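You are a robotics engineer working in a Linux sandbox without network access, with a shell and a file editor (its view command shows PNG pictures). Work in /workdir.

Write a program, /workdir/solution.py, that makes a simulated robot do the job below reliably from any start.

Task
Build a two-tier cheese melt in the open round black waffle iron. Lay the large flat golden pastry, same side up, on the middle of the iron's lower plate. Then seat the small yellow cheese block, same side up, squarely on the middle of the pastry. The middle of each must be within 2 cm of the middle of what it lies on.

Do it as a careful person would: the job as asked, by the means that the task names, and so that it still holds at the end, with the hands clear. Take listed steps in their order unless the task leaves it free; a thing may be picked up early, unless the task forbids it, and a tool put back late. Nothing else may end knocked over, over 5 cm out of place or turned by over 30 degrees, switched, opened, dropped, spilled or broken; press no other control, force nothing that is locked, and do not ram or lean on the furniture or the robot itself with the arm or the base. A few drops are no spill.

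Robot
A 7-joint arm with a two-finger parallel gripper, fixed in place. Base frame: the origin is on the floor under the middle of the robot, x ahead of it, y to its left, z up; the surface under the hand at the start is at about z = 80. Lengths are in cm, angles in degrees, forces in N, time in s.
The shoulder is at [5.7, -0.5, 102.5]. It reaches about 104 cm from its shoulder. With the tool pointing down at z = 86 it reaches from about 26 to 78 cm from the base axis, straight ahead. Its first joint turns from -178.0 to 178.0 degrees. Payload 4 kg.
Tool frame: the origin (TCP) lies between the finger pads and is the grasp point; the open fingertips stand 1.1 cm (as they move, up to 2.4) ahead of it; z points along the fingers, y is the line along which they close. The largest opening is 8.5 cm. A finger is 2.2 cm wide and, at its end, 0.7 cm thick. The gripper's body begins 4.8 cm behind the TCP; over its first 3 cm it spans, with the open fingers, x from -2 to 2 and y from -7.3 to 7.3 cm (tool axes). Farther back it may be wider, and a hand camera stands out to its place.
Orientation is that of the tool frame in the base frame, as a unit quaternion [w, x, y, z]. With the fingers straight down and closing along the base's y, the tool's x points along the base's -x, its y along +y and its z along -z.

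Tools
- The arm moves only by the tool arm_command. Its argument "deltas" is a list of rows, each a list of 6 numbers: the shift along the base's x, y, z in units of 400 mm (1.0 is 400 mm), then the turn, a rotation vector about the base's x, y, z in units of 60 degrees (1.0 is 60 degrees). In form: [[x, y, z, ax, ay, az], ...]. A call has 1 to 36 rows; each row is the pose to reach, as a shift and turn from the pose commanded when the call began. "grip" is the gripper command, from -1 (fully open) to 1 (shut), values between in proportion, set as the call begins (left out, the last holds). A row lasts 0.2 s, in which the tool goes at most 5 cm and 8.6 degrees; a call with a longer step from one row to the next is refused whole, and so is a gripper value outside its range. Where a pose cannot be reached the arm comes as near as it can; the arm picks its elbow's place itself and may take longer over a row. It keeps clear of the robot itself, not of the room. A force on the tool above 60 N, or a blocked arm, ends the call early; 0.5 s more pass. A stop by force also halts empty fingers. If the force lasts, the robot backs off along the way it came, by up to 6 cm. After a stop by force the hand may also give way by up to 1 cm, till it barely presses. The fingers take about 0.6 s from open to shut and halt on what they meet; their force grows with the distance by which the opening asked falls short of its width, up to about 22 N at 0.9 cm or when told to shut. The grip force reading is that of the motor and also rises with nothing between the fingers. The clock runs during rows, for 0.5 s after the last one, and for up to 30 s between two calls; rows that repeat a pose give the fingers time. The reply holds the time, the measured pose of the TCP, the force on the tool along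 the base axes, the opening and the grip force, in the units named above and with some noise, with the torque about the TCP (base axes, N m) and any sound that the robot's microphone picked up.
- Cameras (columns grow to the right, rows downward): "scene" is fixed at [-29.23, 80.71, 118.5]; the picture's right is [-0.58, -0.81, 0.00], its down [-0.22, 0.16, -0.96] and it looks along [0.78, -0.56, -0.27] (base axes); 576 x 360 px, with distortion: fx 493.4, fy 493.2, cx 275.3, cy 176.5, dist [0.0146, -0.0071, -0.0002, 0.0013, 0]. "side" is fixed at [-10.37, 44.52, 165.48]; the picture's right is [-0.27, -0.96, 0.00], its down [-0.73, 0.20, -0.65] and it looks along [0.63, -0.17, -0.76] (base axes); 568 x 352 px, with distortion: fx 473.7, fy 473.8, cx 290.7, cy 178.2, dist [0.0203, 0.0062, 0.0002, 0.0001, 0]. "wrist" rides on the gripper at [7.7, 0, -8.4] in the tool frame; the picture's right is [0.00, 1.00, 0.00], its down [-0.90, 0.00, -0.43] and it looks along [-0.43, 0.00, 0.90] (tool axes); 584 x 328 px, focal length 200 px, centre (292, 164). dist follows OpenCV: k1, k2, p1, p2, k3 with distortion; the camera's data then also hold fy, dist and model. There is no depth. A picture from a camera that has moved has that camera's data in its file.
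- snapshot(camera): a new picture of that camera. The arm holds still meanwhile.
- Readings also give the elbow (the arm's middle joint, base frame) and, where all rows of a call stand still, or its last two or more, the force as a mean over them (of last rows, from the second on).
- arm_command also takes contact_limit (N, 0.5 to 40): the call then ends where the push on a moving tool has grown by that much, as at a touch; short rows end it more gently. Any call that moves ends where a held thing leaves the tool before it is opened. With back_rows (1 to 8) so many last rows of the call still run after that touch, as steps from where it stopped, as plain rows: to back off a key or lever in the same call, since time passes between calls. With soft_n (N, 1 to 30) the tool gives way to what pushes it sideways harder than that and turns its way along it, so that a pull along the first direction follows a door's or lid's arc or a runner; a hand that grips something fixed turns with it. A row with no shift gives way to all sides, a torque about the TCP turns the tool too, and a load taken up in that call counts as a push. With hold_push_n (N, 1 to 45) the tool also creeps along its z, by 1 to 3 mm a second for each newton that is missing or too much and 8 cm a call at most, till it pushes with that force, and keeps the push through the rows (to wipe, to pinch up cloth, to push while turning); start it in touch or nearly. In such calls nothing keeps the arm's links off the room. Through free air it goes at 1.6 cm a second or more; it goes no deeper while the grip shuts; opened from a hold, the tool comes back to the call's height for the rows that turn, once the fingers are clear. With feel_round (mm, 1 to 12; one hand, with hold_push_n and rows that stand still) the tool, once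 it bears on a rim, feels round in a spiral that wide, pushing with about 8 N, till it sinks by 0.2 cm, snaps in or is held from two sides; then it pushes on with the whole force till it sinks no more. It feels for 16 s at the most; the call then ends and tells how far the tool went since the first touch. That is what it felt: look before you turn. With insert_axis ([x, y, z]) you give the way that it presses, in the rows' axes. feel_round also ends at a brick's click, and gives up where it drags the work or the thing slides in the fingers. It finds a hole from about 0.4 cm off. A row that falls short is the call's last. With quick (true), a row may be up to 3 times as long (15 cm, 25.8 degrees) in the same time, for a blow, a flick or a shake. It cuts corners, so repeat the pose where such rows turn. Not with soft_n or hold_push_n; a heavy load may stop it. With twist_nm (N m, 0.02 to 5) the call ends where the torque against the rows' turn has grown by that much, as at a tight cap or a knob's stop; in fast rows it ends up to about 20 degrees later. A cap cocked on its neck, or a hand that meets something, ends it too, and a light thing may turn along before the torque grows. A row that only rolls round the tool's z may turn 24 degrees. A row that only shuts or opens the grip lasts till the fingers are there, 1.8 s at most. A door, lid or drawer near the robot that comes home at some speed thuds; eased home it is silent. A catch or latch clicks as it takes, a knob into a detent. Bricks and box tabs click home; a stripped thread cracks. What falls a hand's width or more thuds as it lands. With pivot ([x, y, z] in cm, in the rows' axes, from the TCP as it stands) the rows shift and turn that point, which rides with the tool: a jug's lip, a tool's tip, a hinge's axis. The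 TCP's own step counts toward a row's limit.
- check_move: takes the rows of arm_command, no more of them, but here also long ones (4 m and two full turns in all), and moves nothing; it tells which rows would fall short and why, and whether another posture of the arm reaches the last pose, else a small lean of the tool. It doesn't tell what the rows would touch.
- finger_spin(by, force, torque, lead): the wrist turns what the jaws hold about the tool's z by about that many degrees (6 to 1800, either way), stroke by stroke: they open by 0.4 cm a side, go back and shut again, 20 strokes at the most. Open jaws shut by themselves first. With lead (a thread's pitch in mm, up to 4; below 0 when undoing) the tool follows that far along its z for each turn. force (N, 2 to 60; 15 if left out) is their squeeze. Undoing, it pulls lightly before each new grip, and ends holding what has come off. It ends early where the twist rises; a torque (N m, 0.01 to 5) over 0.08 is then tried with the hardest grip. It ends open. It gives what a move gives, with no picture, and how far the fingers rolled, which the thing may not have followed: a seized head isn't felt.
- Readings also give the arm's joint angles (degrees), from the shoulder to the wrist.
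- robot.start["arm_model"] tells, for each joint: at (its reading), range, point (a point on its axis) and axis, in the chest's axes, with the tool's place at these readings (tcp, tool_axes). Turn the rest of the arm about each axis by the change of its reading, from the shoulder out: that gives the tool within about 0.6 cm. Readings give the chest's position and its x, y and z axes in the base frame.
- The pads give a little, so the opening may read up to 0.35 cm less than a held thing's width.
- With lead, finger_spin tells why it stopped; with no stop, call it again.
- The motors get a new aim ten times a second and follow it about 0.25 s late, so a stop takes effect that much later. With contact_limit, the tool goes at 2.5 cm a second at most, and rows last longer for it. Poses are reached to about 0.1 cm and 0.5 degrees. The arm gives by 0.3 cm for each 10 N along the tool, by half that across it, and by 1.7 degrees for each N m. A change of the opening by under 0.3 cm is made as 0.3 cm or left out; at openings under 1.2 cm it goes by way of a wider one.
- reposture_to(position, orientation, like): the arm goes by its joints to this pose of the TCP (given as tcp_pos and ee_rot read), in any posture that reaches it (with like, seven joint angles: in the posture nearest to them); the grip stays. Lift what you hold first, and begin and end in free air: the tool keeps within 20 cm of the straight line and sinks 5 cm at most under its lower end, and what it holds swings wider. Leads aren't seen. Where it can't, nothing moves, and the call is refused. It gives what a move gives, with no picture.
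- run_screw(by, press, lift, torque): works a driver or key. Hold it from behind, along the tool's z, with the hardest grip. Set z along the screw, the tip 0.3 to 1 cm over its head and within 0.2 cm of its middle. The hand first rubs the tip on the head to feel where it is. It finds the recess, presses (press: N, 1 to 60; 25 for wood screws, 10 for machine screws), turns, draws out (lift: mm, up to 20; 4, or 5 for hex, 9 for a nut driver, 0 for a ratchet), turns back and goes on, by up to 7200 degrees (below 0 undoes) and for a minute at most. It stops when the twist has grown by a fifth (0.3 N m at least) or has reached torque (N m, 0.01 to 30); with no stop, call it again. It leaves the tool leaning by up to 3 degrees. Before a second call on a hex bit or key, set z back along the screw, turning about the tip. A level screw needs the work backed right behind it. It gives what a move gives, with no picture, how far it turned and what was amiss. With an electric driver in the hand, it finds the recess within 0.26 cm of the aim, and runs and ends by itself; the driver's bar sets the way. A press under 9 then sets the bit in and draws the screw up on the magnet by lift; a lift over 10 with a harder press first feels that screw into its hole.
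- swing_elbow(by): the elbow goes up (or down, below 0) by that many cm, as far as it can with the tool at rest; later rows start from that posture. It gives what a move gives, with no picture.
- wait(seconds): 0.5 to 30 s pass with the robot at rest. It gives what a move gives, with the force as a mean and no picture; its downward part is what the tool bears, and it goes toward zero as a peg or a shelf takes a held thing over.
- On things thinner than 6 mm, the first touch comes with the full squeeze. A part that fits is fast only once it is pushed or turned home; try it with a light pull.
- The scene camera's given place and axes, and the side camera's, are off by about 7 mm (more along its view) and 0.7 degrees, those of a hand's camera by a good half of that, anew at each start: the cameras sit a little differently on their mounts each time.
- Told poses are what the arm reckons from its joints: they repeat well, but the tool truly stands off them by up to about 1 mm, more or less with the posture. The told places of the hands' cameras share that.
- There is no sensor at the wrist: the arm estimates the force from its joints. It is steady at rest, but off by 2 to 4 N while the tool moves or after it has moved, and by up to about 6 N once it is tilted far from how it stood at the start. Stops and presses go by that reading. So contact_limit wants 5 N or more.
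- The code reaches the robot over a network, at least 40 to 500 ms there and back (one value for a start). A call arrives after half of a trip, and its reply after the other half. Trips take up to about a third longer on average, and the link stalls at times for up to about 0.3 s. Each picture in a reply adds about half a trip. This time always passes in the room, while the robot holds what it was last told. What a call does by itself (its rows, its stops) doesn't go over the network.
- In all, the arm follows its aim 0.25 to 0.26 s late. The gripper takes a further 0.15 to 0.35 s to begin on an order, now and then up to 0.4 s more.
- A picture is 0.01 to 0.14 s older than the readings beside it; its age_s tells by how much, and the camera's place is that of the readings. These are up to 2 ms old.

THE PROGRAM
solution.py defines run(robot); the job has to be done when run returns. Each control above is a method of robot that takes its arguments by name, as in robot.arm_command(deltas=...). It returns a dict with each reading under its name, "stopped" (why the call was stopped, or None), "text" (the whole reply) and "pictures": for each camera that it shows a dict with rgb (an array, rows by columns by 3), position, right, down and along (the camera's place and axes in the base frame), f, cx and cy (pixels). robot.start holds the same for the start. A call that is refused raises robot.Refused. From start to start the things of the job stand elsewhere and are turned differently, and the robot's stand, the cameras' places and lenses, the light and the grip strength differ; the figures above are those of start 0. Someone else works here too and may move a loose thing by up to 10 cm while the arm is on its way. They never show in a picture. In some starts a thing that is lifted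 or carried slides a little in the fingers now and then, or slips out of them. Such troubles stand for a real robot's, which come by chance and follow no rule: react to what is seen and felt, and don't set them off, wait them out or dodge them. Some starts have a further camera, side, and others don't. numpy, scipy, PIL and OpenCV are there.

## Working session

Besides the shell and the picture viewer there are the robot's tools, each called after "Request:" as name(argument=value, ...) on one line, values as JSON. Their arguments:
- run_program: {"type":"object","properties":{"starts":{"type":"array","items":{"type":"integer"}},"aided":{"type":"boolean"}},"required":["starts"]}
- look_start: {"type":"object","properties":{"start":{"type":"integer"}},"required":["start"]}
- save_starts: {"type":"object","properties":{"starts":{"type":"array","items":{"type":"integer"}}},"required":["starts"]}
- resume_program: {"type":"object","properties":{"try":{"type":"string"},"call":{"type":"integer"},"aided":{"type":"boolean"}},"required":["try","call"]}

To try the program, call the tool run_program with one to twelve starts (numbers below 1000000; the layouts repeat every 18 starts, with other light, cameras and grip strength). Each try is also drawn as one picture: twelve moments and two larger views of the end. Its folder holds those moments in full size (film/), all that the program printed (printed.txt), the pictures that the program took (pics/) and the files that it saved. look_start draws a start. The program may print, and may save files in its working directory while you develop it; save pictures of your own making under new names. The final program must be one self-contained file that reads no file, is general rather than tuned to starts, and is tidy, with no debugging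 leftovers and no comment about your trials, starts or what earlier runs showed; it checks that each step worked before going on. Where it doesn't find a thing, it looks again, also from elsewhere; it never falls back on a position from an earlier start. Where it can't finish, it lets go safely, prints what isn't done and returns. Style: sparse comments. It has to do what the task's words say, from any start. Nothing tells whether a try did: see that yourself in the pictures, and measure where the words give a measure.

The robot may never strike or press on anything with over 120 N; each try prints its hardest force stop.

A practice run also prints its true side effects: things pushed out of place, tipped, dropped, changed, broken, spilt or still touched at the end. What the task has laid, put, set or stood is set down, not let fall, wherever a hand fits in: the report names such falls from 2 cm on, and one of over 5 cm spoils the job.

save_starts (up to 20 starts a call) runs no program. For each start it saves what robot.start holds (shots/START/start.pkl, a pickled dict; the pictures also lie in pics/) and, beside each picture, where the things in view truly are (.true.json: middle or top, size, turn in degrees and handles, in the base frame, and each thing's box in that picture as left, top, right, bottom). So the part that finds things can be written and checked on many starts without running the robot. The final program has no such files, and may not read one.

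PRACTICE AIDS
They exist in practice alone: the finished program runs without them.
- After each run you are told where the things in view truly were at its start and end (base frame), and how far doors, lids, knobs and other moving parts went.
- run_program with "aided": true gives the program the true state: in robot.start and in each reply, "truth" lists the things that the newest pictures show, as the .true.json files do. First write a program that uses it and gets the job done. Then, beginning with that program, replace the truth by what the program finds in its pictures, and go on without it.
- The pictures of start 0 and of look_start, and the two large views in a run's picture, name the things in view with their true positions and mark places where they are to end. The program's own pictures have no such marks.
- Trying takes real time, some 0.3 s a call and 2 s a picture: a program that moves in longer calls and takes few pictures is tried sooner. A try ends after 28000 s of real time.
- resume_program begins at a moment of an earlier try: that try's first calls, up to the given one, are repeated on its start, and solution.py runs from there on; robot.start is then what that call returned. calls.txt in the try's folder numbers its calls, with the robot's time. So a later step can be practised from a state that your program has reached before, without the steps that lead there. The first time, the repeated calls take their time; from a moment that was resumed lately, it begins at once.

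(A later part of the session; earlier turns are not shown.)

Request:
run_program(starts=[5016,5017,5018,5019,5020,5021,5022,5023,5024,5025,5026,5027])

```text
start 5016: the program ran to its end; ended at 99 s after 77 calls; force stops 0; side effects: none; picture: runs/056_start5016/film.png
truly, at the start (base frame, cm): cheese pastry middle [45.4, 74.8, 81.1], turned -90.0 degrees; waffle iron plate top [63.5, 31.5, 84.1], turned -90.0 degrees; yellow cheese block middle [35.6, 41.7, 81.7], turned 145.0 degrees; white cheese piece middle [35.0, 19.0, 81.5], turned -90.0 degrees
truly, at the end (base frame, cm): cheese pastry middle [63.5, 31.3, 85.2], turned -120.0 degrees; waffle iron plate top [63.5, 31.5, 84.1], turned -90.0 degrees; yellow cheese block middle [63.5, 31.4, 87.9], turned 149.0 degrees; waffle iron lid middle [72.9, 31.5, 95.5], turned to 84.0 degrees (shut 0.0, open 84.0); waffle iron middle [62.9, 31.5, 83.0], turned -90.0 degrees; olive tongs arm middle [64.7, 53.5, 88.8], turned to -0.0 degrees (shut 0.0, open 7.0); olives pail middle [66.0, 51.8, 87.5], turned -28.0 degrees; white cheese piece middle [35.0, 19.0, 81.5], turned -90.0 degrees; olive tongs middle [66.6, 55.4, 90.7], turned -85.0 degrees; party grill middle [61.5, 1.0, 84.6], turned -86.0 degrees; grill tray middle [57.2, 0.9, 82.2], slid to 0.0 (shut 0.0, open 19.0)
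truly, parts that move: waffle iron lid turns from 0 (shut) to 84 (open) degrees: 84 at the start, 84 to 84 on the way, 84 at the end; olive tongs arm turns from 0 (shut) to 7 (open) degrees: -0 at the start, -0 to -0 on the way, -0 at the end; grill tray slides from 0 (shut) to 190 (open) mm: 0 at the start, 0 to 0 on the way, 0 at the end; pail handle turns from 0 (shut) to 234 (open) degrees: -0 at the start, -0 to -0 on the way, -0 at the end; tongs arm turns from 0 (shut) to 15 (open) degrees: -0 at the start, -0 to -0 on the way, -0 at the end
The pastry is in place.
The cheese block is in place.

start 5017: the program ran to its end; ended at 96 s after 68 calls; force stops 0; side effects: none; picture: runs/056_start5017/film.png
truly, at the start (base frame, cm): cheese pastry middle [30.6, 69.4, 81.1], turned -90.0 degrees; waffle iron plate top [58.5, 26.5, 84.1], turned -90.0 degrees; yellow cheese block middle [31.8, 33.1, 81.7], turned -34.0 degrees; white cheese piece middle [30.0, 14.0, 81.5], turned -90.0 degrees; olive tongs arm middle [59.7, 48.5, 88.8], turned to -0.0 degrees (shut 0.0, open 7.0); olive tongs middle [61.6, 50.4, 90.7], turned -85.0 degrees; olives pail middle [61.0, 46.8, 87.5], turned -28.0 degrees; waffle iron middle [57.9, 26.5, 83.0], turned -90.0 degrees
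truly, at the end (base frame, cm): cheese pastry middle [58.6, 26.3, 85.2], turned -119.0 degrees; waffle iron plate top [58.5, 26.5, 84.1], turned -90.0 degrees; yellow cheese block middle [58.4, 26.4, 87.9], turned -30.0 degrees; waffle iron lid middle [67.9, 26.5, 95.5], turned to 84.0 degrees (shut 0.0, open 84.0); waffle iron middle [57.9, 26.5, 83.0], turned -90.0 degrees; olive tongs arm middle [59.7, 48.5, 88.8], turned to -0.0 degrees (shut 0.0, open 7.0); olives pail middle [61.0, 46.8, 87.5], turned -28.0 degrees; white cheese piece middle [30.0, 14.0, 81.5], turned -90.0 degrees; olive tongs middle [61.6, 50.4, 90.7], turned -85.0 degrees; party grill middle [56.5, -4.0, 84.6], turned -86.0 degrees; grill tray middle [52.2, -4.1, 82.2], slid to 0.0 (shut 0.0, open 19.0)
truly, parts that move: olive tongs arm turns from 0 (shut) to 7 (open) degrees: -0 at the start, -0 to -0 on the way, -0 at the end; waffle iron lid turns from 0 (shut) to 84 (open) degrees: 84 at the start, 84 to 84 on the way, 84 at the end; grill tray slides from 0 (shut) to 190 (open) mm: 0 at the start, 0 to 0 on the way, 0 at the end; pail handle turns from 0 (shut) to 234 (open) degrees: -0 at the start, -0 to -0 on the way, -0 at the end
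The pastry is in place.
The cheese block is in place.

start 5018: the program ran to its end; ended at 149 s after 101 calls; force stops 0; side effects: none; picture: runs/056_start5018/film.png
truly, at the start (base frame, cm): cheese pastry middle [39.8, 69.9, 81.1], turned -90.0 degrees; waffle iron plate top [58.5, 26.5, 84.1], turned -90.0 degrees; yellow cheese block middle [27.9, 35.3, 81.7], turned -60.0 degrees; white cheese piece middle [30.0, 14.0, 81.5], turned -90.0 degrees; waffle iron lid middle [67.9, 26.5, 95.5], turned to 84.0 degrees (shut 0.0, open 84.0); waffle iron middle [57.8, 26.5, 83.0], turned -90.0 degrees; olive tongs arm middle [59.7, 48.5, 88.8], turned to -0.0 degrees (shut 0.0, open 7.0); olives pail middle [61.0, 46.8, 87.5], turned -28.0 degrees; olive tongs middle [61.6, 50.4, 90.7], turned -85.0 degrees; party grill middle [56.5, -4.0, 84.6], turned -86.0 degrees; grill tray middle [52.2, -4.0, 82.2], slid to 0.0 (shut 0.0, open 19.0)
truly, at the end (base frame, cm): cheese pastry middle [58.6, 26.3, 85.2], turned -120.0 degrees; waffle iron plate top [58.5, 26.5, 84.1], turned -90.0 degrees; yellow cheese block middle [58.5, 26.3, 87.9], turned -31.0 degrees; waffle iron lid middle [67.9, 26.5, 95.5], turned to 84.0 degrees (shut 0.0, open 84.0); waffle iron middle [57.8, 26.5, 83.0], turned -90.0 degrees; olive tongs arm middle [59.7, 48.5, 88.8], turned to -0.0 degrees (shut 0.0, open 7.0); olives pail middle [61.0, 46.8, 87.5], turned -28.0 degrees; white cheese piece middle [30.0, 14.0, 81.5], turned -90.0 degrees; olive tongs middle [61.6, 50.4, 90.7], turned -85.0 degrees; party grill middle [56.5, -4.0, 84.6], turned -86.0 degrees; grill tray middle [52.2, -4.0, 82.2], slid to 0.0 (shut 0.0, open 19.0)
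truly, parts that move: waffle iron lid turns from 0 (shut) to 84 (open) degrees: 84 at the start, 84 to 84 on the way, 84 at the end; olive tongs arm turns from 0 (shut) to 7 (open) degrees: -0 at the start, -0 to -0 on the way, -0 at the end; grill tray slides from 0 (shut) to 190 (open) mm: 0 at the start, 0 to 0 on the way, 0 at the end; pail handle turns from 0 (shut) to 234 (open) degrees: -0 at the start, -0 to -0 on the way, -0 at the end; tongs arm turns from 0 (shut) to 15 (open) degrees: -0 at the start, -0 to -0 on the way, -0 at the end
Picking up again: the pastry slipped out of the fingers.
The pastry is in place.
The cheese block is in place.

start 5019: the program ran to its end; ended at 406 s after 219 calls; force stops 0; side effects: none; picture: runs/056_start5019/film.png
truly, at the start (base frame, cm): cheese pastry middle [34.7, 64.3, 81.1], turned -90.0 degrees; waffle iron plate top [58.5, 26.5, 84.1], turned -90.0 degrees; yellow cheese block middle [25.4, 34.2, 81.7], turned 164.0 degrees; white cheese piece middle [30.0, 14.0, 81.5], turned -90.0 degrees; olive tongs arm middle [59.7, 48.5, 88.8], turned to -0.0 degrees (shut 0.0, open 7.0); waffle iron middle [57.9, 26.5, 83.0], turned -90.0 degrees; olives pail middle [61.0, 46.8, 87.5], turned -28.0 degrees; olive tongs middle [61.6, 50.4, 90.7], turned -85.0 degrees; waffle iron lid middle [67.9, 26.5, 95.5], turned to 84.0 degrees (shut 0.0, open 84.0)
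truly, at the end (base frame, cm): cheese pastry middle [58.7, 26.5, 85.2], turned 0.0 degrees; waffle iron plate top [58.5, 26.5, 84.1], turned -90.0 degrees; yellow cheese block middle [25.4, 34.2, 81.7], turned 164.0 degrees; waffle iron lid middle [67.9, 26.5, 95.5], turned to 84.0 degrees (shut 0.0, open 84.0); waffle iron middle [57.9, 26.5, 83.0], turned -90.0 degrees; olive tongs arm middle [59.7, 48.5, 88.8], turned to -0.0 degrees (shut 0.0, open 7.0); olives pail middle [61.0, 46.8, 87.5], turned -28.0 degrees; white cheese piece middle [30.0, 14.0, 81.5], turned -90.0 degrees; olive tongs middle [61.6, 50.4, 90.7], turned -85.0 degrees; party grill middle [56.5, -4.0, 84.6], turned -86.0 degrees; grill tray middle [52.2, -4.1, 82.2], slid to 0.0 (shut 0.0, open 19.0)
truly, parts that move: olive tongs arm turns from 0 (shut) to 7 (open) degrees: -0 at the start, -0 to -0 on the way, -0 at the end; waffle iron lid turns from 0 (shut) to 84 (open) degrees: 84 at the start, 84 to 84 on the way, 84 at the end; grill tray slides from 0 (shut) to 190 (open) mm: 0 at the start, 0 to 0 on the way, 0 at the end
Stopped: the cheese block could not be gripped.
The pastry is in place.
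The cheese block is NOT in place.

start 5020: the program ran to its end; ended at 209 s after 148 calls; force stops 0; side effects: none; picture: runs/056_start5020/film.png
truly, at the start (base frame, cm): cheese pastry middle [43.0, 50.9, 81.1], turned -90.0 degrees; waffle iron plate top [63.5, 26.5, 84.1], turned -90.0 degrees; yellow cheese block middle [41.9, 16.9, 81.7], turned -56.0 degrees; white cheese piece middle [35.0, 14.0, 81.5], turned -90.0 degrees; waffle iron lid middle [72.9, 26.5, 95.5], turned to 84.0 degrees (shut 0.0, open 84.0); party grill middle [61.5, -4.0, 84.6], turned -86.0 degrees; waffle iron middle [62.8, 26.5, 83.0], turned -90.0 degrees; grill tray middle [57.2, -4.0, 82.2], slid to 0.0 (shut 0.0, open 19.0)
truly, at the end (base frame, cm): cheese pastry middle [63.4, 26.7, 85.2], turned 0.0 degrees; waffle iron plate top [63.5, 26.5, 84.1], turned -90.0 degrees; yellow cheese block middle [62.8, 26.5, 87.9], turned 1.0 degrees; waffle iron lid middle [72.9, 26.5, 95.5], turned to 83.9 degrees (shut 0.0, open 84.0); waffle iron middle [62.8, 26.5, 83.0], turned -90.0 degrees; olive tongs arm middle [64.7, 48.5, 88.8], turned to -0.0 degrees (shut 0.0, open 7.0); olives pail middle [66.0, 46.8, 87.5], turned -28.0 degrees; white cheese piece middle [35.0, 14.0, 81.5], turned -90.0 degrees; olive tongs middle [66.6, 50.4, 90.7], turned -85.0 degrees; party grill middle [61.5, -4.0, 84.6], turned -86.0 degrees; grill tray middle [57.2, -4.0, 82.2], slid to 0.0 (shut 0.0, open 19.0)
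truly, parts that move: waffle iron lid turns from 0 (shut) to 84 (open) degrees: 84 at the start, 83.9 to 84 on the way, 83.9 at the end; grill tray slides from 0 (shut) to 190 (open) mm: 0 at the start, 0 to 0 on the way, 0 at the end; olive tongs arm turns from 0 (shut) to 7 (open) degrees: -0 at the start, -0 to -0 on the way, -0 at the end
Picking up again: the pastry slipped out of the fingers.
The pastry is in place.
The cheese block is in place.

start 5021: the program ran to its end; ended at 172 s after 134 calls; force stops 0; side effects: none; picture: runs/056_start5021/film.png
truly, at the start (base frame, cm): cheese pastry middle [37.9, 76.4, 81.1], turned -90.0 degrees; waffle iron plate top [63.5, 31.5, 84.1], turned -90.0 degrees; yellow cheese block middle [42.8, 37.6, 81.7], turned -147.0 degrees
truly, at the end (base frame, cm): cheese pastry middle [63.7, 31.6, 85.2], turned 1.0 degrees; waffle iron plate top [63.5, 31.5, 84.1], turned -90.0 degrees; yellow cheese block middle [63.5, 31.7, 87.9], turned -178.0 degrees; waffle iron lid middle [72.9, 31.5, 95.5], turned to 84.0 degrees (shut 0.0, open 84.0); waffle iron middle [62.9, 31.5, 83.0], turned -90.0 degrees; olive tongs arm middle [64.7, 53.5, 88.8], turned to -0.0 degrees (shut 0.0, open 7.0); olives pail middle [66.0, 51.8, 87.5], turned -28.0 degrees; white cheese piece middle [35.0, 19.0, 81.5], turned -90.0 degrees; olive tongs middle [66.6, 55.4, 90.7], turned -85.0 degrees; party grill middle [61.5, 1.0, 84.6], turned -86.0 degrees; grill tray middle [57.2, 0.9, 82.2], slid to 0.0 (shut 0.0, open 19.0)
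truly, parts that move: waffle iron lid turns from 0 (shut) to 84 (open) degrees: 84 at the start, 84 to 84 on the way, 84 at the end; olive tongs arm turns from 0 (shut) to 7 (open) degrees: -0 at the start, -0 to -0 on the way, -0 at the end; grill tray slides from 0 (shut) to 190 (open) mm: 0 at the start, 0 to 0 on the way, 0 at the end; pail handle turns from 0 (shut) to 234 (open) degrees: -0 at the start, -0 to -0 on the way, -0 at the end
Picking up again: the pastry slipped out of the fingers.
Picking up again: the pastry slipped out of the fingers.
The pastry is in place.
The cheese block is in place.

start 5022: the program ran to its end; ended at 91 s after 70 calls; force stops 0; side effects: none; picture: runs/056_start5022/film.png
truly, at the start (base frame, cm): cheese pastry middle [42.9, 62.6, 81.1], turned -90.0 degrees; waffle iron plate top [58.5, 26.5, 84.1], turned -90.0 degrees; yellow cheese block middle [34.9, 22.7, 81.7], turned -2.0 degrees; waffle iron lid middle [67.9, 26.5, 95.5], turned to 84.0 degrees (shut 0.0, open 84.0); white cheese piece middle [30.0, 14.0, 81.5], turned -90.0 degrees; waffle iron middle [57.9, 26.5, 83.0], turned -90.0 degrees; party grill middle [56.5, -4.0, 84.6], turned -86.0 degrees; olive tongs arm middle [59.7, 48.5, 88.8], turned to -0.0 degrees (shut 0.0, open 7.0); grill tray middle [52.2, -4.1, 82.2], slid to 0.0 (shut 0.0, open 19.0); olives pail middle [61.0, 46.8, 87.5], turned -28.0 degrees; olive tongs middle [61.6, 50.4, 90.7], turned -85.0 degrees
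truly, at the end (base frame, cm): cheese pastry middle [58.6, 26.4, 85.2], turned -119.0 degrees; waffle iron plate top [58.5, 26.5, 84.1], turned -90.0 degrees; yellow cheese block middle [58.7, 26.4, 87.9], turned -30.0 degrees; waffle iron lid middle [67.9, 26.5, 95.5], turned to 84.0 degrees (shut 0.0, open 84.0); waffle iron middle [57.9, 26.5, 83.0], turned -90.0 degrees; olive tongs arm middle [59.7, 48.5, 88.8], turned to -0.0 degrees (shut 0.0, open 7.0); olives pail middle [61.0, 46.8, 87.5], turned -28.0 degrees; white cheese piece middle [30.0, 14.0, 81.5], turned -90.0 degrees; olive tongs middle [61.6, 50.4, 90.7], turned -85.0 degrees; party grill middle [56.5, -4.0, 84.6], turned -86.0 degrees; grill tray middle [52.2, -4.1, 82.2], slid to 0.0 (shut 0.0, open 19.0)
truly, parts that move: waffle iron lid turns from 0 (shut) to 84 (open) degrees: 84 at the start, 84 to 84 on the way, 84 at the end; olive tongs arm turns from 0 (shut) to 7 (open) degrees: -0 at the start, -0 to -0 on the way, -0 at the end; grill tray slides from 0 (shut) to 190 (open) mm: 0 at the start, 0 to 0 on the way, 0 at the end
The pastry is in place.
The cheese block is in place.

start 5023: the program ran to its end; ended at 102 s after 77 calls; force stops 0; side effects: none; picture: runs/056_start5023/film.png
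truly, at the start (base frame, cm): cheese pastry middle [33.0, 70.9, 81.1], turned -90.0 degrees; waffle iron plate top [63.5, 26.5, 84.1], turned -90.0 degrees; yellow cheese block middle [36.6, 35.1, 81.7], turned 14.0 degrees; waffle iron lid middle [72.9, 26.5, 95.5], turned to 84.0 degrees (shut 0.0, open 84.0); waffle iron middle [62.8, 26.5, 83.0], turned -90.0 degrees; white cheese piece middle [35.0, 14.0, 81.5], turned -90.0 degrees; olive tongs arm middle [64.7, 48.5, 88.8], turned to -0.0 degrees (shut 0.0, open 7.0); olive tongs middle [66.6, 50.4, 90.7], turned -85.0 degrees; olives pail middle [66.0, 46.8, 87.5], turned -28.0 degrees; party grill middle [61.5, -4.0, 84.6], turned -86.0 degrees; grill tray middle [57.2, -4.0, 82.2], slid to 0.0 (shut 0.0, open 19.0)
truly, at the end (base frame, cm): cheese pastry middle [63.4, 26.2, 85.2], turned -119.0 degrees; waffle iron plate top [63.5, 26.5, 84.1], turned -90.0 degrees; yellow cheese block middle [63.4, 26.3, 87.9], turned -31.0 degrees; waffle iron lid middle [72.9, 26.5, 95.5], turned to 84.0 degrees (shut 0.0, open 84.0); waffle iron middle [62.8, 26.5, 83.0], turned -90.0 degrees; olive tongs arm middle [64.7, 48.5, 88.8], turned to -0.0 degrees (shut 0.0, open 7.0); olives pail middle [66.0, 46.8, 87.5], turned -28.0 degrees; olive tongs middle [66.6, 50.4, 90.7], turned -85.0 degrees; white cheese piece middle [35.0, 14.0, 81.5], turned -90.0 degrees; party grill middle [61.5, -4.0, 84.6], turned -86.0 degrees; grill tray middle [57.2, -4.0, 82.2], slid to 0.0 (shut 0.0, open 19.0)
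truly, parts that move: waffle iron lid turns from 0 (shut) to 84 (open) degrees: 84 at the start, 84 to 84 on the way, 84 at the end; olive tongs arm turns from 0 (shut) to 7 (open) degrees: -0 at the start, -0 to -0 on the way, -0 at the end; grill tray slides from 0 (shut) to 190 (open) mm: 0 at the start, 0 to 0 on the way, 0 at the end; pail handle turns from 0 (shut) to 234 (open) degrees: -0 at the start, -0 to -0 on the way, -0 at the end
The pastry is in place.
The cheese block is in place.

start 5024: the program ran to its end; ended at 92 s after 69 calls; force stops 0; side effects: none; picture: runs/056_start5024/film.png
truly, at the start (base frame, cm): cheese pastry middle [45.0, 49.3, 81.1], turned -90.0 degrees; waffle iron plate top [63.5, 26.5, 84.1], turned -90.0 degrees; yellow cheese block middle [32.9, 27.9, 81.7], turned -115.0 degrees
truly, at the end (base frame, cm): cheese pastry middle [63.7, 26.6, 85.2], turned 1.0 degrees; waffle iron plate top [63.5, 26.5, 84.1], turned -90.0 degrees; yellow cheese block middle [63.5, 26.8, 87.9], turned -89.0 degrees; waffle iron lid middle [72.9, 26.5, 95.5], turned to 84.0 degrees (shut 0.0, open 84.0); waffle iron middle [62.9, 26.5, 83.0], turned -90.0 degrees; olive tongs arm middle [64.7, 48.5, 88.8], turned to -0.0 degrees (shut 0.0, open 7.0); olives pail middle [66.0, 46.8, 87.5], turned -28.0 degrees; white cheese piece middle [35.0, 14.0, 81.5], turned -90.0 degrees; olive tongs middle [66.6, 50.4, 90.7], turned -85.0 degrees; party grill middle [61.5, -4.0, 84.6], turned -86.0 degrees; grill tray middle [57.2, -4.1, 82.2], slid to 0.0 (shut 0.0, open 19.0)
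truly, parts that move: olive tongs arm turns from 0 (shut) to 7 (open) degrees: -0 at the start, -0 to -0 on the way, -0 at the end; waffle iron lid turns from 0 (shut) to 84 (open) degrees: 84 at the start, 84 to 84 on the way, 84 at the end; grill tray slides from 0 (shut) to 190 (open) mm: 0 at the start, 0 to 0 on the way, 0 at the end
The pastry is in place.
The cheese block is in place.

start 5025: the program ran to its end; ended at 90 s after 71 calls; force stops 0; side effects: none; picture: runs/056_start5025/film.png
truly, at the start (base frame, cm): cheese pastry middle [41.9, 60.5, 81.1], turned -90.0 degrees; waffle iron plate top [58.5, 31.5, 84.1], turned -90.0 degrees; yellow cheese block middle [37.3, 40.3, 81.7], turned -110.0 degrees; white cheese piece middle [30.0, 19.0, 81.5], turned -90.0 degrees; waffle iron middle [57.9, 31.5, 83.0], turned -90.0 degrees
truly, at the end (base frame, cm): cheese pastry middle [58.8, 31.6, 85.2], turned 1.0 degrees; waffle iron plate top [58.5, 31.5, 84.1], turned -90.0 degrees; yellow cheese block middle [58.7, 31.6, 87.9], turned -89.0 degrees; waffle iron lid middle [67.9, 31.5, 95.5], turned to 84.0 degrees (shut 0.0, open 84.0); waffle iron middle [57.9, 31.5, 83.0], turned -90.0 degrees; olive tongs arm middle [59.7, 53.5, 88.8], turned to -0.0 degrees (shut 0.0, open 7.0); olives pail middle [61.0, 51.8, 87.5], turned -28.0 degrees; white cheese piece middle [30.0, 19.0, 81.5], turned -90.0 degrees; olive tongs middle [61.6, 55.4, 90.7], turned -85.0 degrees; party grill middle [56.5, 1.0, 84.6], turned -86.0 degrees; grill tray middle [52.2, 0.9, 82.2], slid to 0.0 (shut 0.0, open 19.0)
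truly, parts that move: waffle iron lid turns from 0 (shut) to 84 (open) degrees: 84 at the start, 84 to 84 on the way, 84 at the end; olive tongs arm turns from 0 (shut) to 7 (open) degrees: -0 at the start, -0 to -0 on the way, -0 at the end; grill tray slides from 0 (shut) to 190 (open) mm: 0 at the start, 0 to 0 on the way, 0 at the end
The pastry is in place.
The cheese block is in place.

start 5026: the program ran to its end; ended at 102 s after 76 calls; force stops 0; side effects: none; picture: runs/056_start5026/film.png
truly, at the start (base frame, cm): cheese pastry middle [46.5, 38.7, 81.1], turned -90.0 degrees; waffle iron plate top [68.5, 21.5, 84.1], turned -90.0 degrees; yellow cheese block middle [37.7, 16.4, 81.7], turned -179.0 degrees; white cheese piece middle [40.0, 9.0, 81.5], turned -90.0 degrees; olive tongs arm middle [69.7, 43.5, 88.8], turned to -0.0 degrees (shut 0.0, open 7.0); waffle iron middle [67.9, 21.5, 83.0], turned -90.0 degrees; olives pail middle [71.0, 41.8, 87.5], turned -28.0 degrees; olive tongs middle [71.6, 45.4, 90.7], turned -85.0 degrees
truly, at the end (base frame, cm): cheese pastry middle [68.6, 21.5, 85.2], turned 1.0 degrees; waffle iron plate top [68.5, 21.5, 84.1], turned -90.0 degrees; yellow cheese block middle [68.5, 21.5, 87.9], turned -88.0 degrees; waffle iron lid middle [77.9, 21.5, 95.5], turned to 84.0 degrees (shut 0.0, open 84.0); waffle iron middle [67.9, 21.5, 83.0], turned -90.0 degrees; olive tongs arm middle [69.7, 43.5, 88.8], turned to -0.0 degrees (shut 0.0, open 7.0); olives pail middle [71.0, 41.8, 87.5], turned -28.0 degrees; white cheese piece middle [40.0, 9.0, 81.5], turned -90.0 degrees; olive tongs middle [71.6, 45.4, 90.7], turned -85.0 degrees; party grill middle [66.5, -9.0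, 84.6], turned -86.0 degrees; grill tray middle [62.2, -9.1, 82.2], slid to 0.0 (shut 0.0, open 19.0)
truly, parts that move: olive tongs arm turns from 0 (shut) to 7 (open) degrees: -0 at the start, -0 to -0 on the way, -0 at the end; waffle iron lid turns from 0 (shut) to 84 (open) degrees: 84 at the start, 84 to 84 on the way, 84 at the end; grill tray slides from 0 (shut) to 190 (open) mm: 0 at the start, 0 to 0 on the way, 0 at the end
The pastry is in place.
The cheese block is in place.

start 5027: the program ran to its end; ended at 85 s after 67 calls; force stops 0; side effects: none; picture: runs/056_start5027/film.png
truly, at the start (base frame, cm): cheese pastry middle [37.8, 47.0, 81.1], turned -90.0 degrees; waffle iron plate top [63.5, 26.5, 84.1], turned -90.0 degrees; yellow cheese block middle [39.8, 29.6, 81.7], turned -129.0 degrees; white cheese piece middle [35.0, 14.0, 81.5], turned -90.0 degrees; olive tongs arm middle [64.7, 48.5, 88.8], turned to -0.0 degrees (shut 0.0, open 7.0); waffle iron middle [62.8, 26.5, 83.0], turned -90.0 degrees; olive tongs middle [66.6, 50.4, 90.7], turned -85.0 degrees; olives pail middle [66.0, 46.8, 87.5], turned -28.0 degrees; waffle iron lid middle [72.9, 26.5, 95.5], turned to 84.0 degrees (shut 0.0, open 84.0)
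truly, at the end (base frame, cm): cheese pastry middle [63.7, 26.8, 85.2], turned 1.0 degrees; waffle iron plate top [63.5, 26.5, 84.1], turned -90.0 degrees; yellow cheese block middle [63.6, 26.8, 87.9], turned -88.0 degrees; waffle iron lid middle [72.9, 26.5, 95.5], turned to 84.0 degrees (shut 0.0, open 84.0); waffle iron middle [62.8, 26.5, 83.0], turned -90.0 degrees; olive tongs arm middle [64.7, 48.5, 88.8], turned to -0.0 degrees (shut 0.0, open 7.0); olives pail middle [66.0, 46.8, 87.5], turned -28.0 degrees; white cheese piece middle [35.0, 14.0, 81.5], turned -90.0 degrees; olive tongs middle [66.6, 50.4, 90.7], turned -85.0 degrees; party grill middle [61.5, -4.0, 84.6], turned -86.0 degrees; grill tray middle [57.2, -4.0, 82.2], slid to 0.0 (shut 0.0, open 19.0)
truly, parts that move: olive tongs arm turns from 0 (shut) to 7 (open) degrees: -0 at the start, -0 to -0 on the way, -0 at the end; waffle iron lid turns from 0 (shut) to 84 (open) degrees: 84 at the start, 84 to 84 on the way, 84 at the end; grill tray slides from 0 (shut) to 190 (open) mm: 0 at the start, 0 to 0 on the way, 0 at the end
The pastry is in place.
The cheese block is in place.
```

View /workdir/runs/056_start5019/film.png

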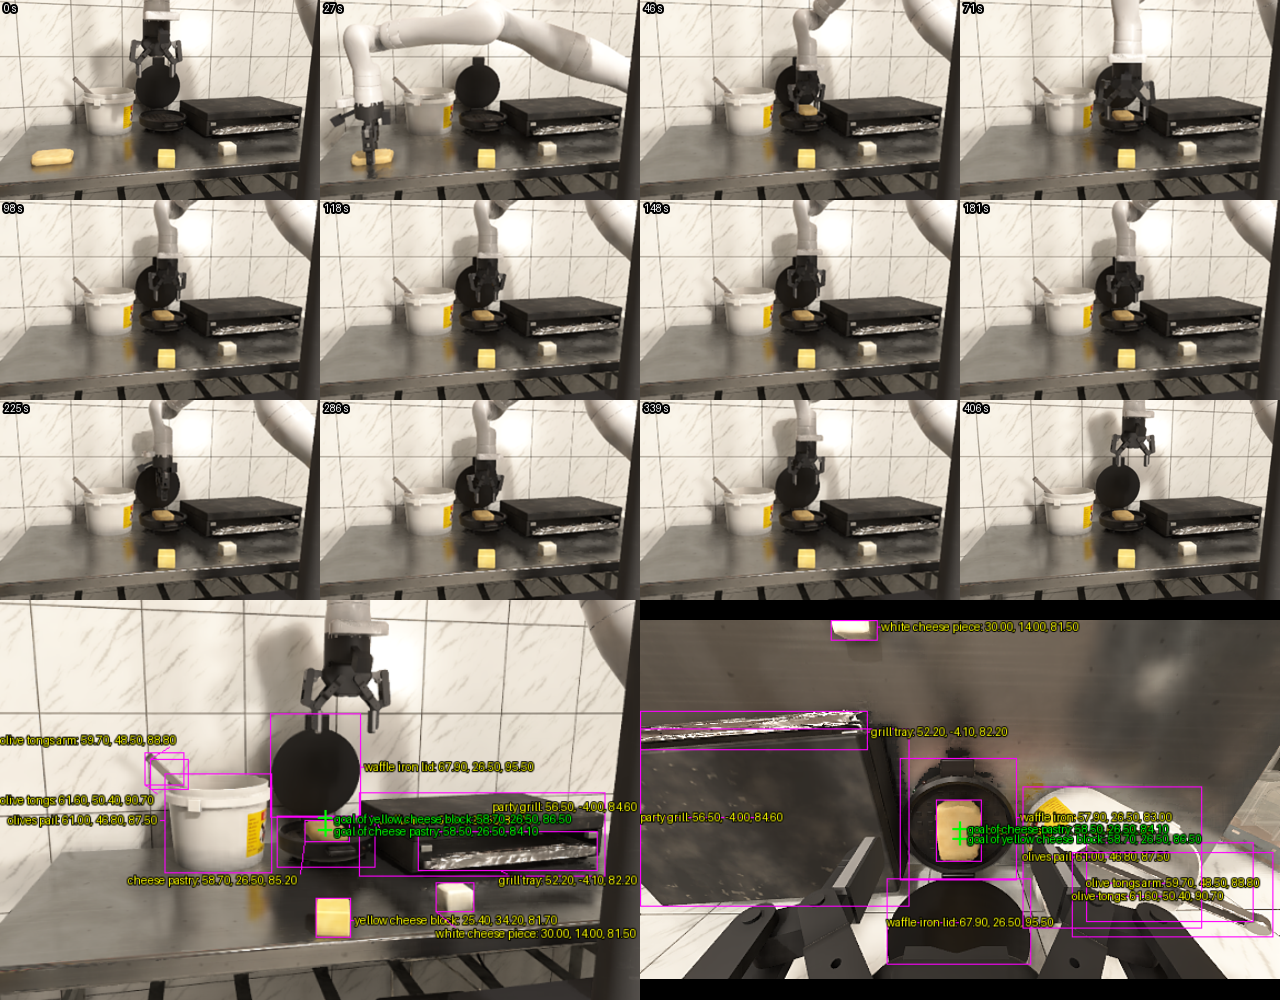

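```bash
cd /workdir && cat runs/056_start5019/printed.txt; cut -c1-170 runs/056_start5019/calls.txt | sed -n 1,225p; ls runs/056_start5019/pics | wc -l
```

```text
Stopped: the cheese block could not be gripped.
The pastry is in place.
The cheese block is NOT in place.
1 1.7 s arm_command
2 2.1 s snapshot
3 5.9 s arm_command
4 7.3 s arm_command
5 7.8 s snapshot
6 14.6 s arm_command
7 15.0 s snapshot
8 16.9 s arm_command
9 20.6 s arm_command
10 21.1 s snapshot
11 24.5 s arm_command
12 25.0 s snapshot
13 27.1 s arm_command
14 29.6 s arm_command
15 31.0 s wait
16 32.4 s wait
17 33.8 s arm_command
18 34.2 s snapshot
19 35.8 s arm_command
20 36.2 s snapshot
21 40.9 s arm_command
22 41.4 s snapshot
23 43.0 s arm_command
24 43.4 s snapshot
25 45.9 s arm_command
26 46.4 s snapshot
27 48.4 s arm_command
28 48.8 s snapshot
29 50.2 s arm_command
30 52.0 s arm_command
31 54.8 s arm_command
32 56.7 s arm_command
33 58.8 s arm_command
34 60.1 s arm_command
35 60.5 s snapshot
36 64.0 s arm_command
37 64.5 s snapshot
38 67.6 s arm_command
39 68.0 s snapshot
40 70.8 s arm_command
41 71.2 s snapshot
42 74.1 s arm_command
43 74.5 s snapshot
44 78.0 s arm_command
45 78.5 s snapshot
46 80.6 s arm_command
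47 82.7 s arm_command
48 83.1 s snapshot
49 86.6 s arm_command
50 87.0 s snapshot
51 89.2 s arm_command
52 89.6 s snapshot
53 91.6 s arm_command
54 93.7 s arm_command
55 94.1 s snapshot
56 97.7 s arm_command
57 98.3 s snapshot
58 100.6 s arm_command
59 102.5 s arm_command
60 104.1 s wait
61 105.5 s wait
62 107.4 s arm_command
63 109.3 s arm_command
64 111.3 s arm_command
65 112.8 s wait
66 114.2 s wait
67 116.1 s arm_command
68 118.0 s arm_command
69 120.1 s arm_command
70 121.5 s wait
71 123.0 s wait
72 125.1 s arm_command
73 127.1 s arm_command
74 129.1 s arm_command
75 130.5 s wait
76 131.9 s wait
77 134.0 s arm_command
78 135.8 s arm_command
79 136.3 s snapshot
80 138.2 s arm_command
81 138.6 s snapshot
82 140.6 s arm_command
83 143.6 s arm_command
84 144.1 s snapshot
85 147.5 s arm_command
86 148.1 s snapshot
87 150.1 s arm_command
88 150.5 s snapshot
89 152.5 s arm_command
90 155.2 s arm_command
91 155.8 s snapshot
92 159.4 s arm_command
93 159.9 s snapshot
94 162.0 s arm_command
95 162.5 s snapshot
96 164.6 s arm_command
97 167.4 s arm_command
98 167.8 s snapshot
99 171.3 s arm_command
100 171.8 s snapshot
101 174.0 s arm_command
102 176.0 s arm_command
103 177.4 s wait
104 179.0 s wait
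105 181.0 s arm_command
106 182.8 s arm_command
107 184.9 s arm_command
108 186.4 s wait
109 187.8 s wait
110 189.9 s arm_command
111 191.8 s arm_command
112 193.6 s arm_command
113 195.0 s wait
114 196.4 s wait
115 198.3 s arm_command
116 200.2 s arm_command
117 202.1 s arm_command
118 203.6 s wait
119 205.1 s wait
120 207.2 s arm_command
121 208.9 s arm_command
122 209.3 s snapshot
123 212.8 s arm_command
124 213.2 s snapshot
125 218.2 s arm_command
126 218.6 s snapshot
127 220.8 s arm_command
128 224.6 s arm_command
129 225.0 s snapshot
130 229.5 s arm_command
131 229.8 s snapshot
132 232.7 s arm_command
133 233.0 s snapshot
134 235.6 s arm_command
135 236.0 s snapshot
136 243.1 s arm_command
137 243.5 s snapshot
138 246.4 s arm_command
139 248.6 s arm_command
140 249.0 s snapshot
141 252.5 s arm_command
142 253.0 s snapshot
143 255.8 s arm_command
144 256.3 s snapshot
145 258.2 s arm_command
146 262.1 s arm_command
147 262.5 s snapshot
148 266.0 s arm_command
149 266.5 s snapshot
150 268.9 s arm_command
151 270.8 s arm_command
152 272.3 s wait
153 273.7 s wait
154 275.6 s arm_command
155 277.5 s arm_command
156 279.5 s arm_command
157 280.9 s wait
158 282.3 s wait
159 284.2 s arm_command
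160 286.3 s arm_command
161 288.3 s arm_command
162 289.8 s wait
163 291.2 s wait
164 293.3 s arm_command
165 295.2 s arm_command
166 297.3 s arm_command
167 298.8 s wait
168 300.3 s wait
169 302.2 s arm_command
170 304.0 s arm_command
171 304.5 s snapshot
172 307.9 s arm_command
173 308.4 s snapshot
174 313.6 s arm_command
175 314.1 s snapshot
176 320.5 s arm_command
177 322.8 s arm_command
178 323.3 s snapshot
179 330.5 s arm_command
180 334.0 s arm_command
181 334.4 s snapshot
182 336.4 s arm_command
183 339.1 s arm_command
184 339.5 s snapshot
185 343.9 s arm_command
186 344.4 s snapshot
187 346.9 s arm_command
188 347.4 s snapshot
189 349.6 s arm_command
190 353.3 s arm_command
191 353.9 s snapshot
192 357.4 s arm_command
193 357.8 s snapshot
194 360.3 s arm_command
195 362.6 s arm_command
196 364.0 s wait
197 365.4 s wait
198 367.4 s arm_command
199 369.2 s arm_command
200 371.1 s arm_command
201 372.6 s wait
202 374.0 s wait
203 376.0 s arm_command
204 378.0 s arm_command
205 380.0 s arm_command
206 381.4 s wait
207 382.9 s wait
208 385.3 s arm_command
209 387.4 s arm_command
210 389.4 s arm_command
211 390.8 s wait
212 392.3 s wait
213 394.4 s arm_command
214 396.2 s arm_command
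215 396.7 s snapshot
216 400.3 s arm_command
217 400.7 s snapshot
218 403.2 s arm_command
219 405.9 s arm_command
120
```

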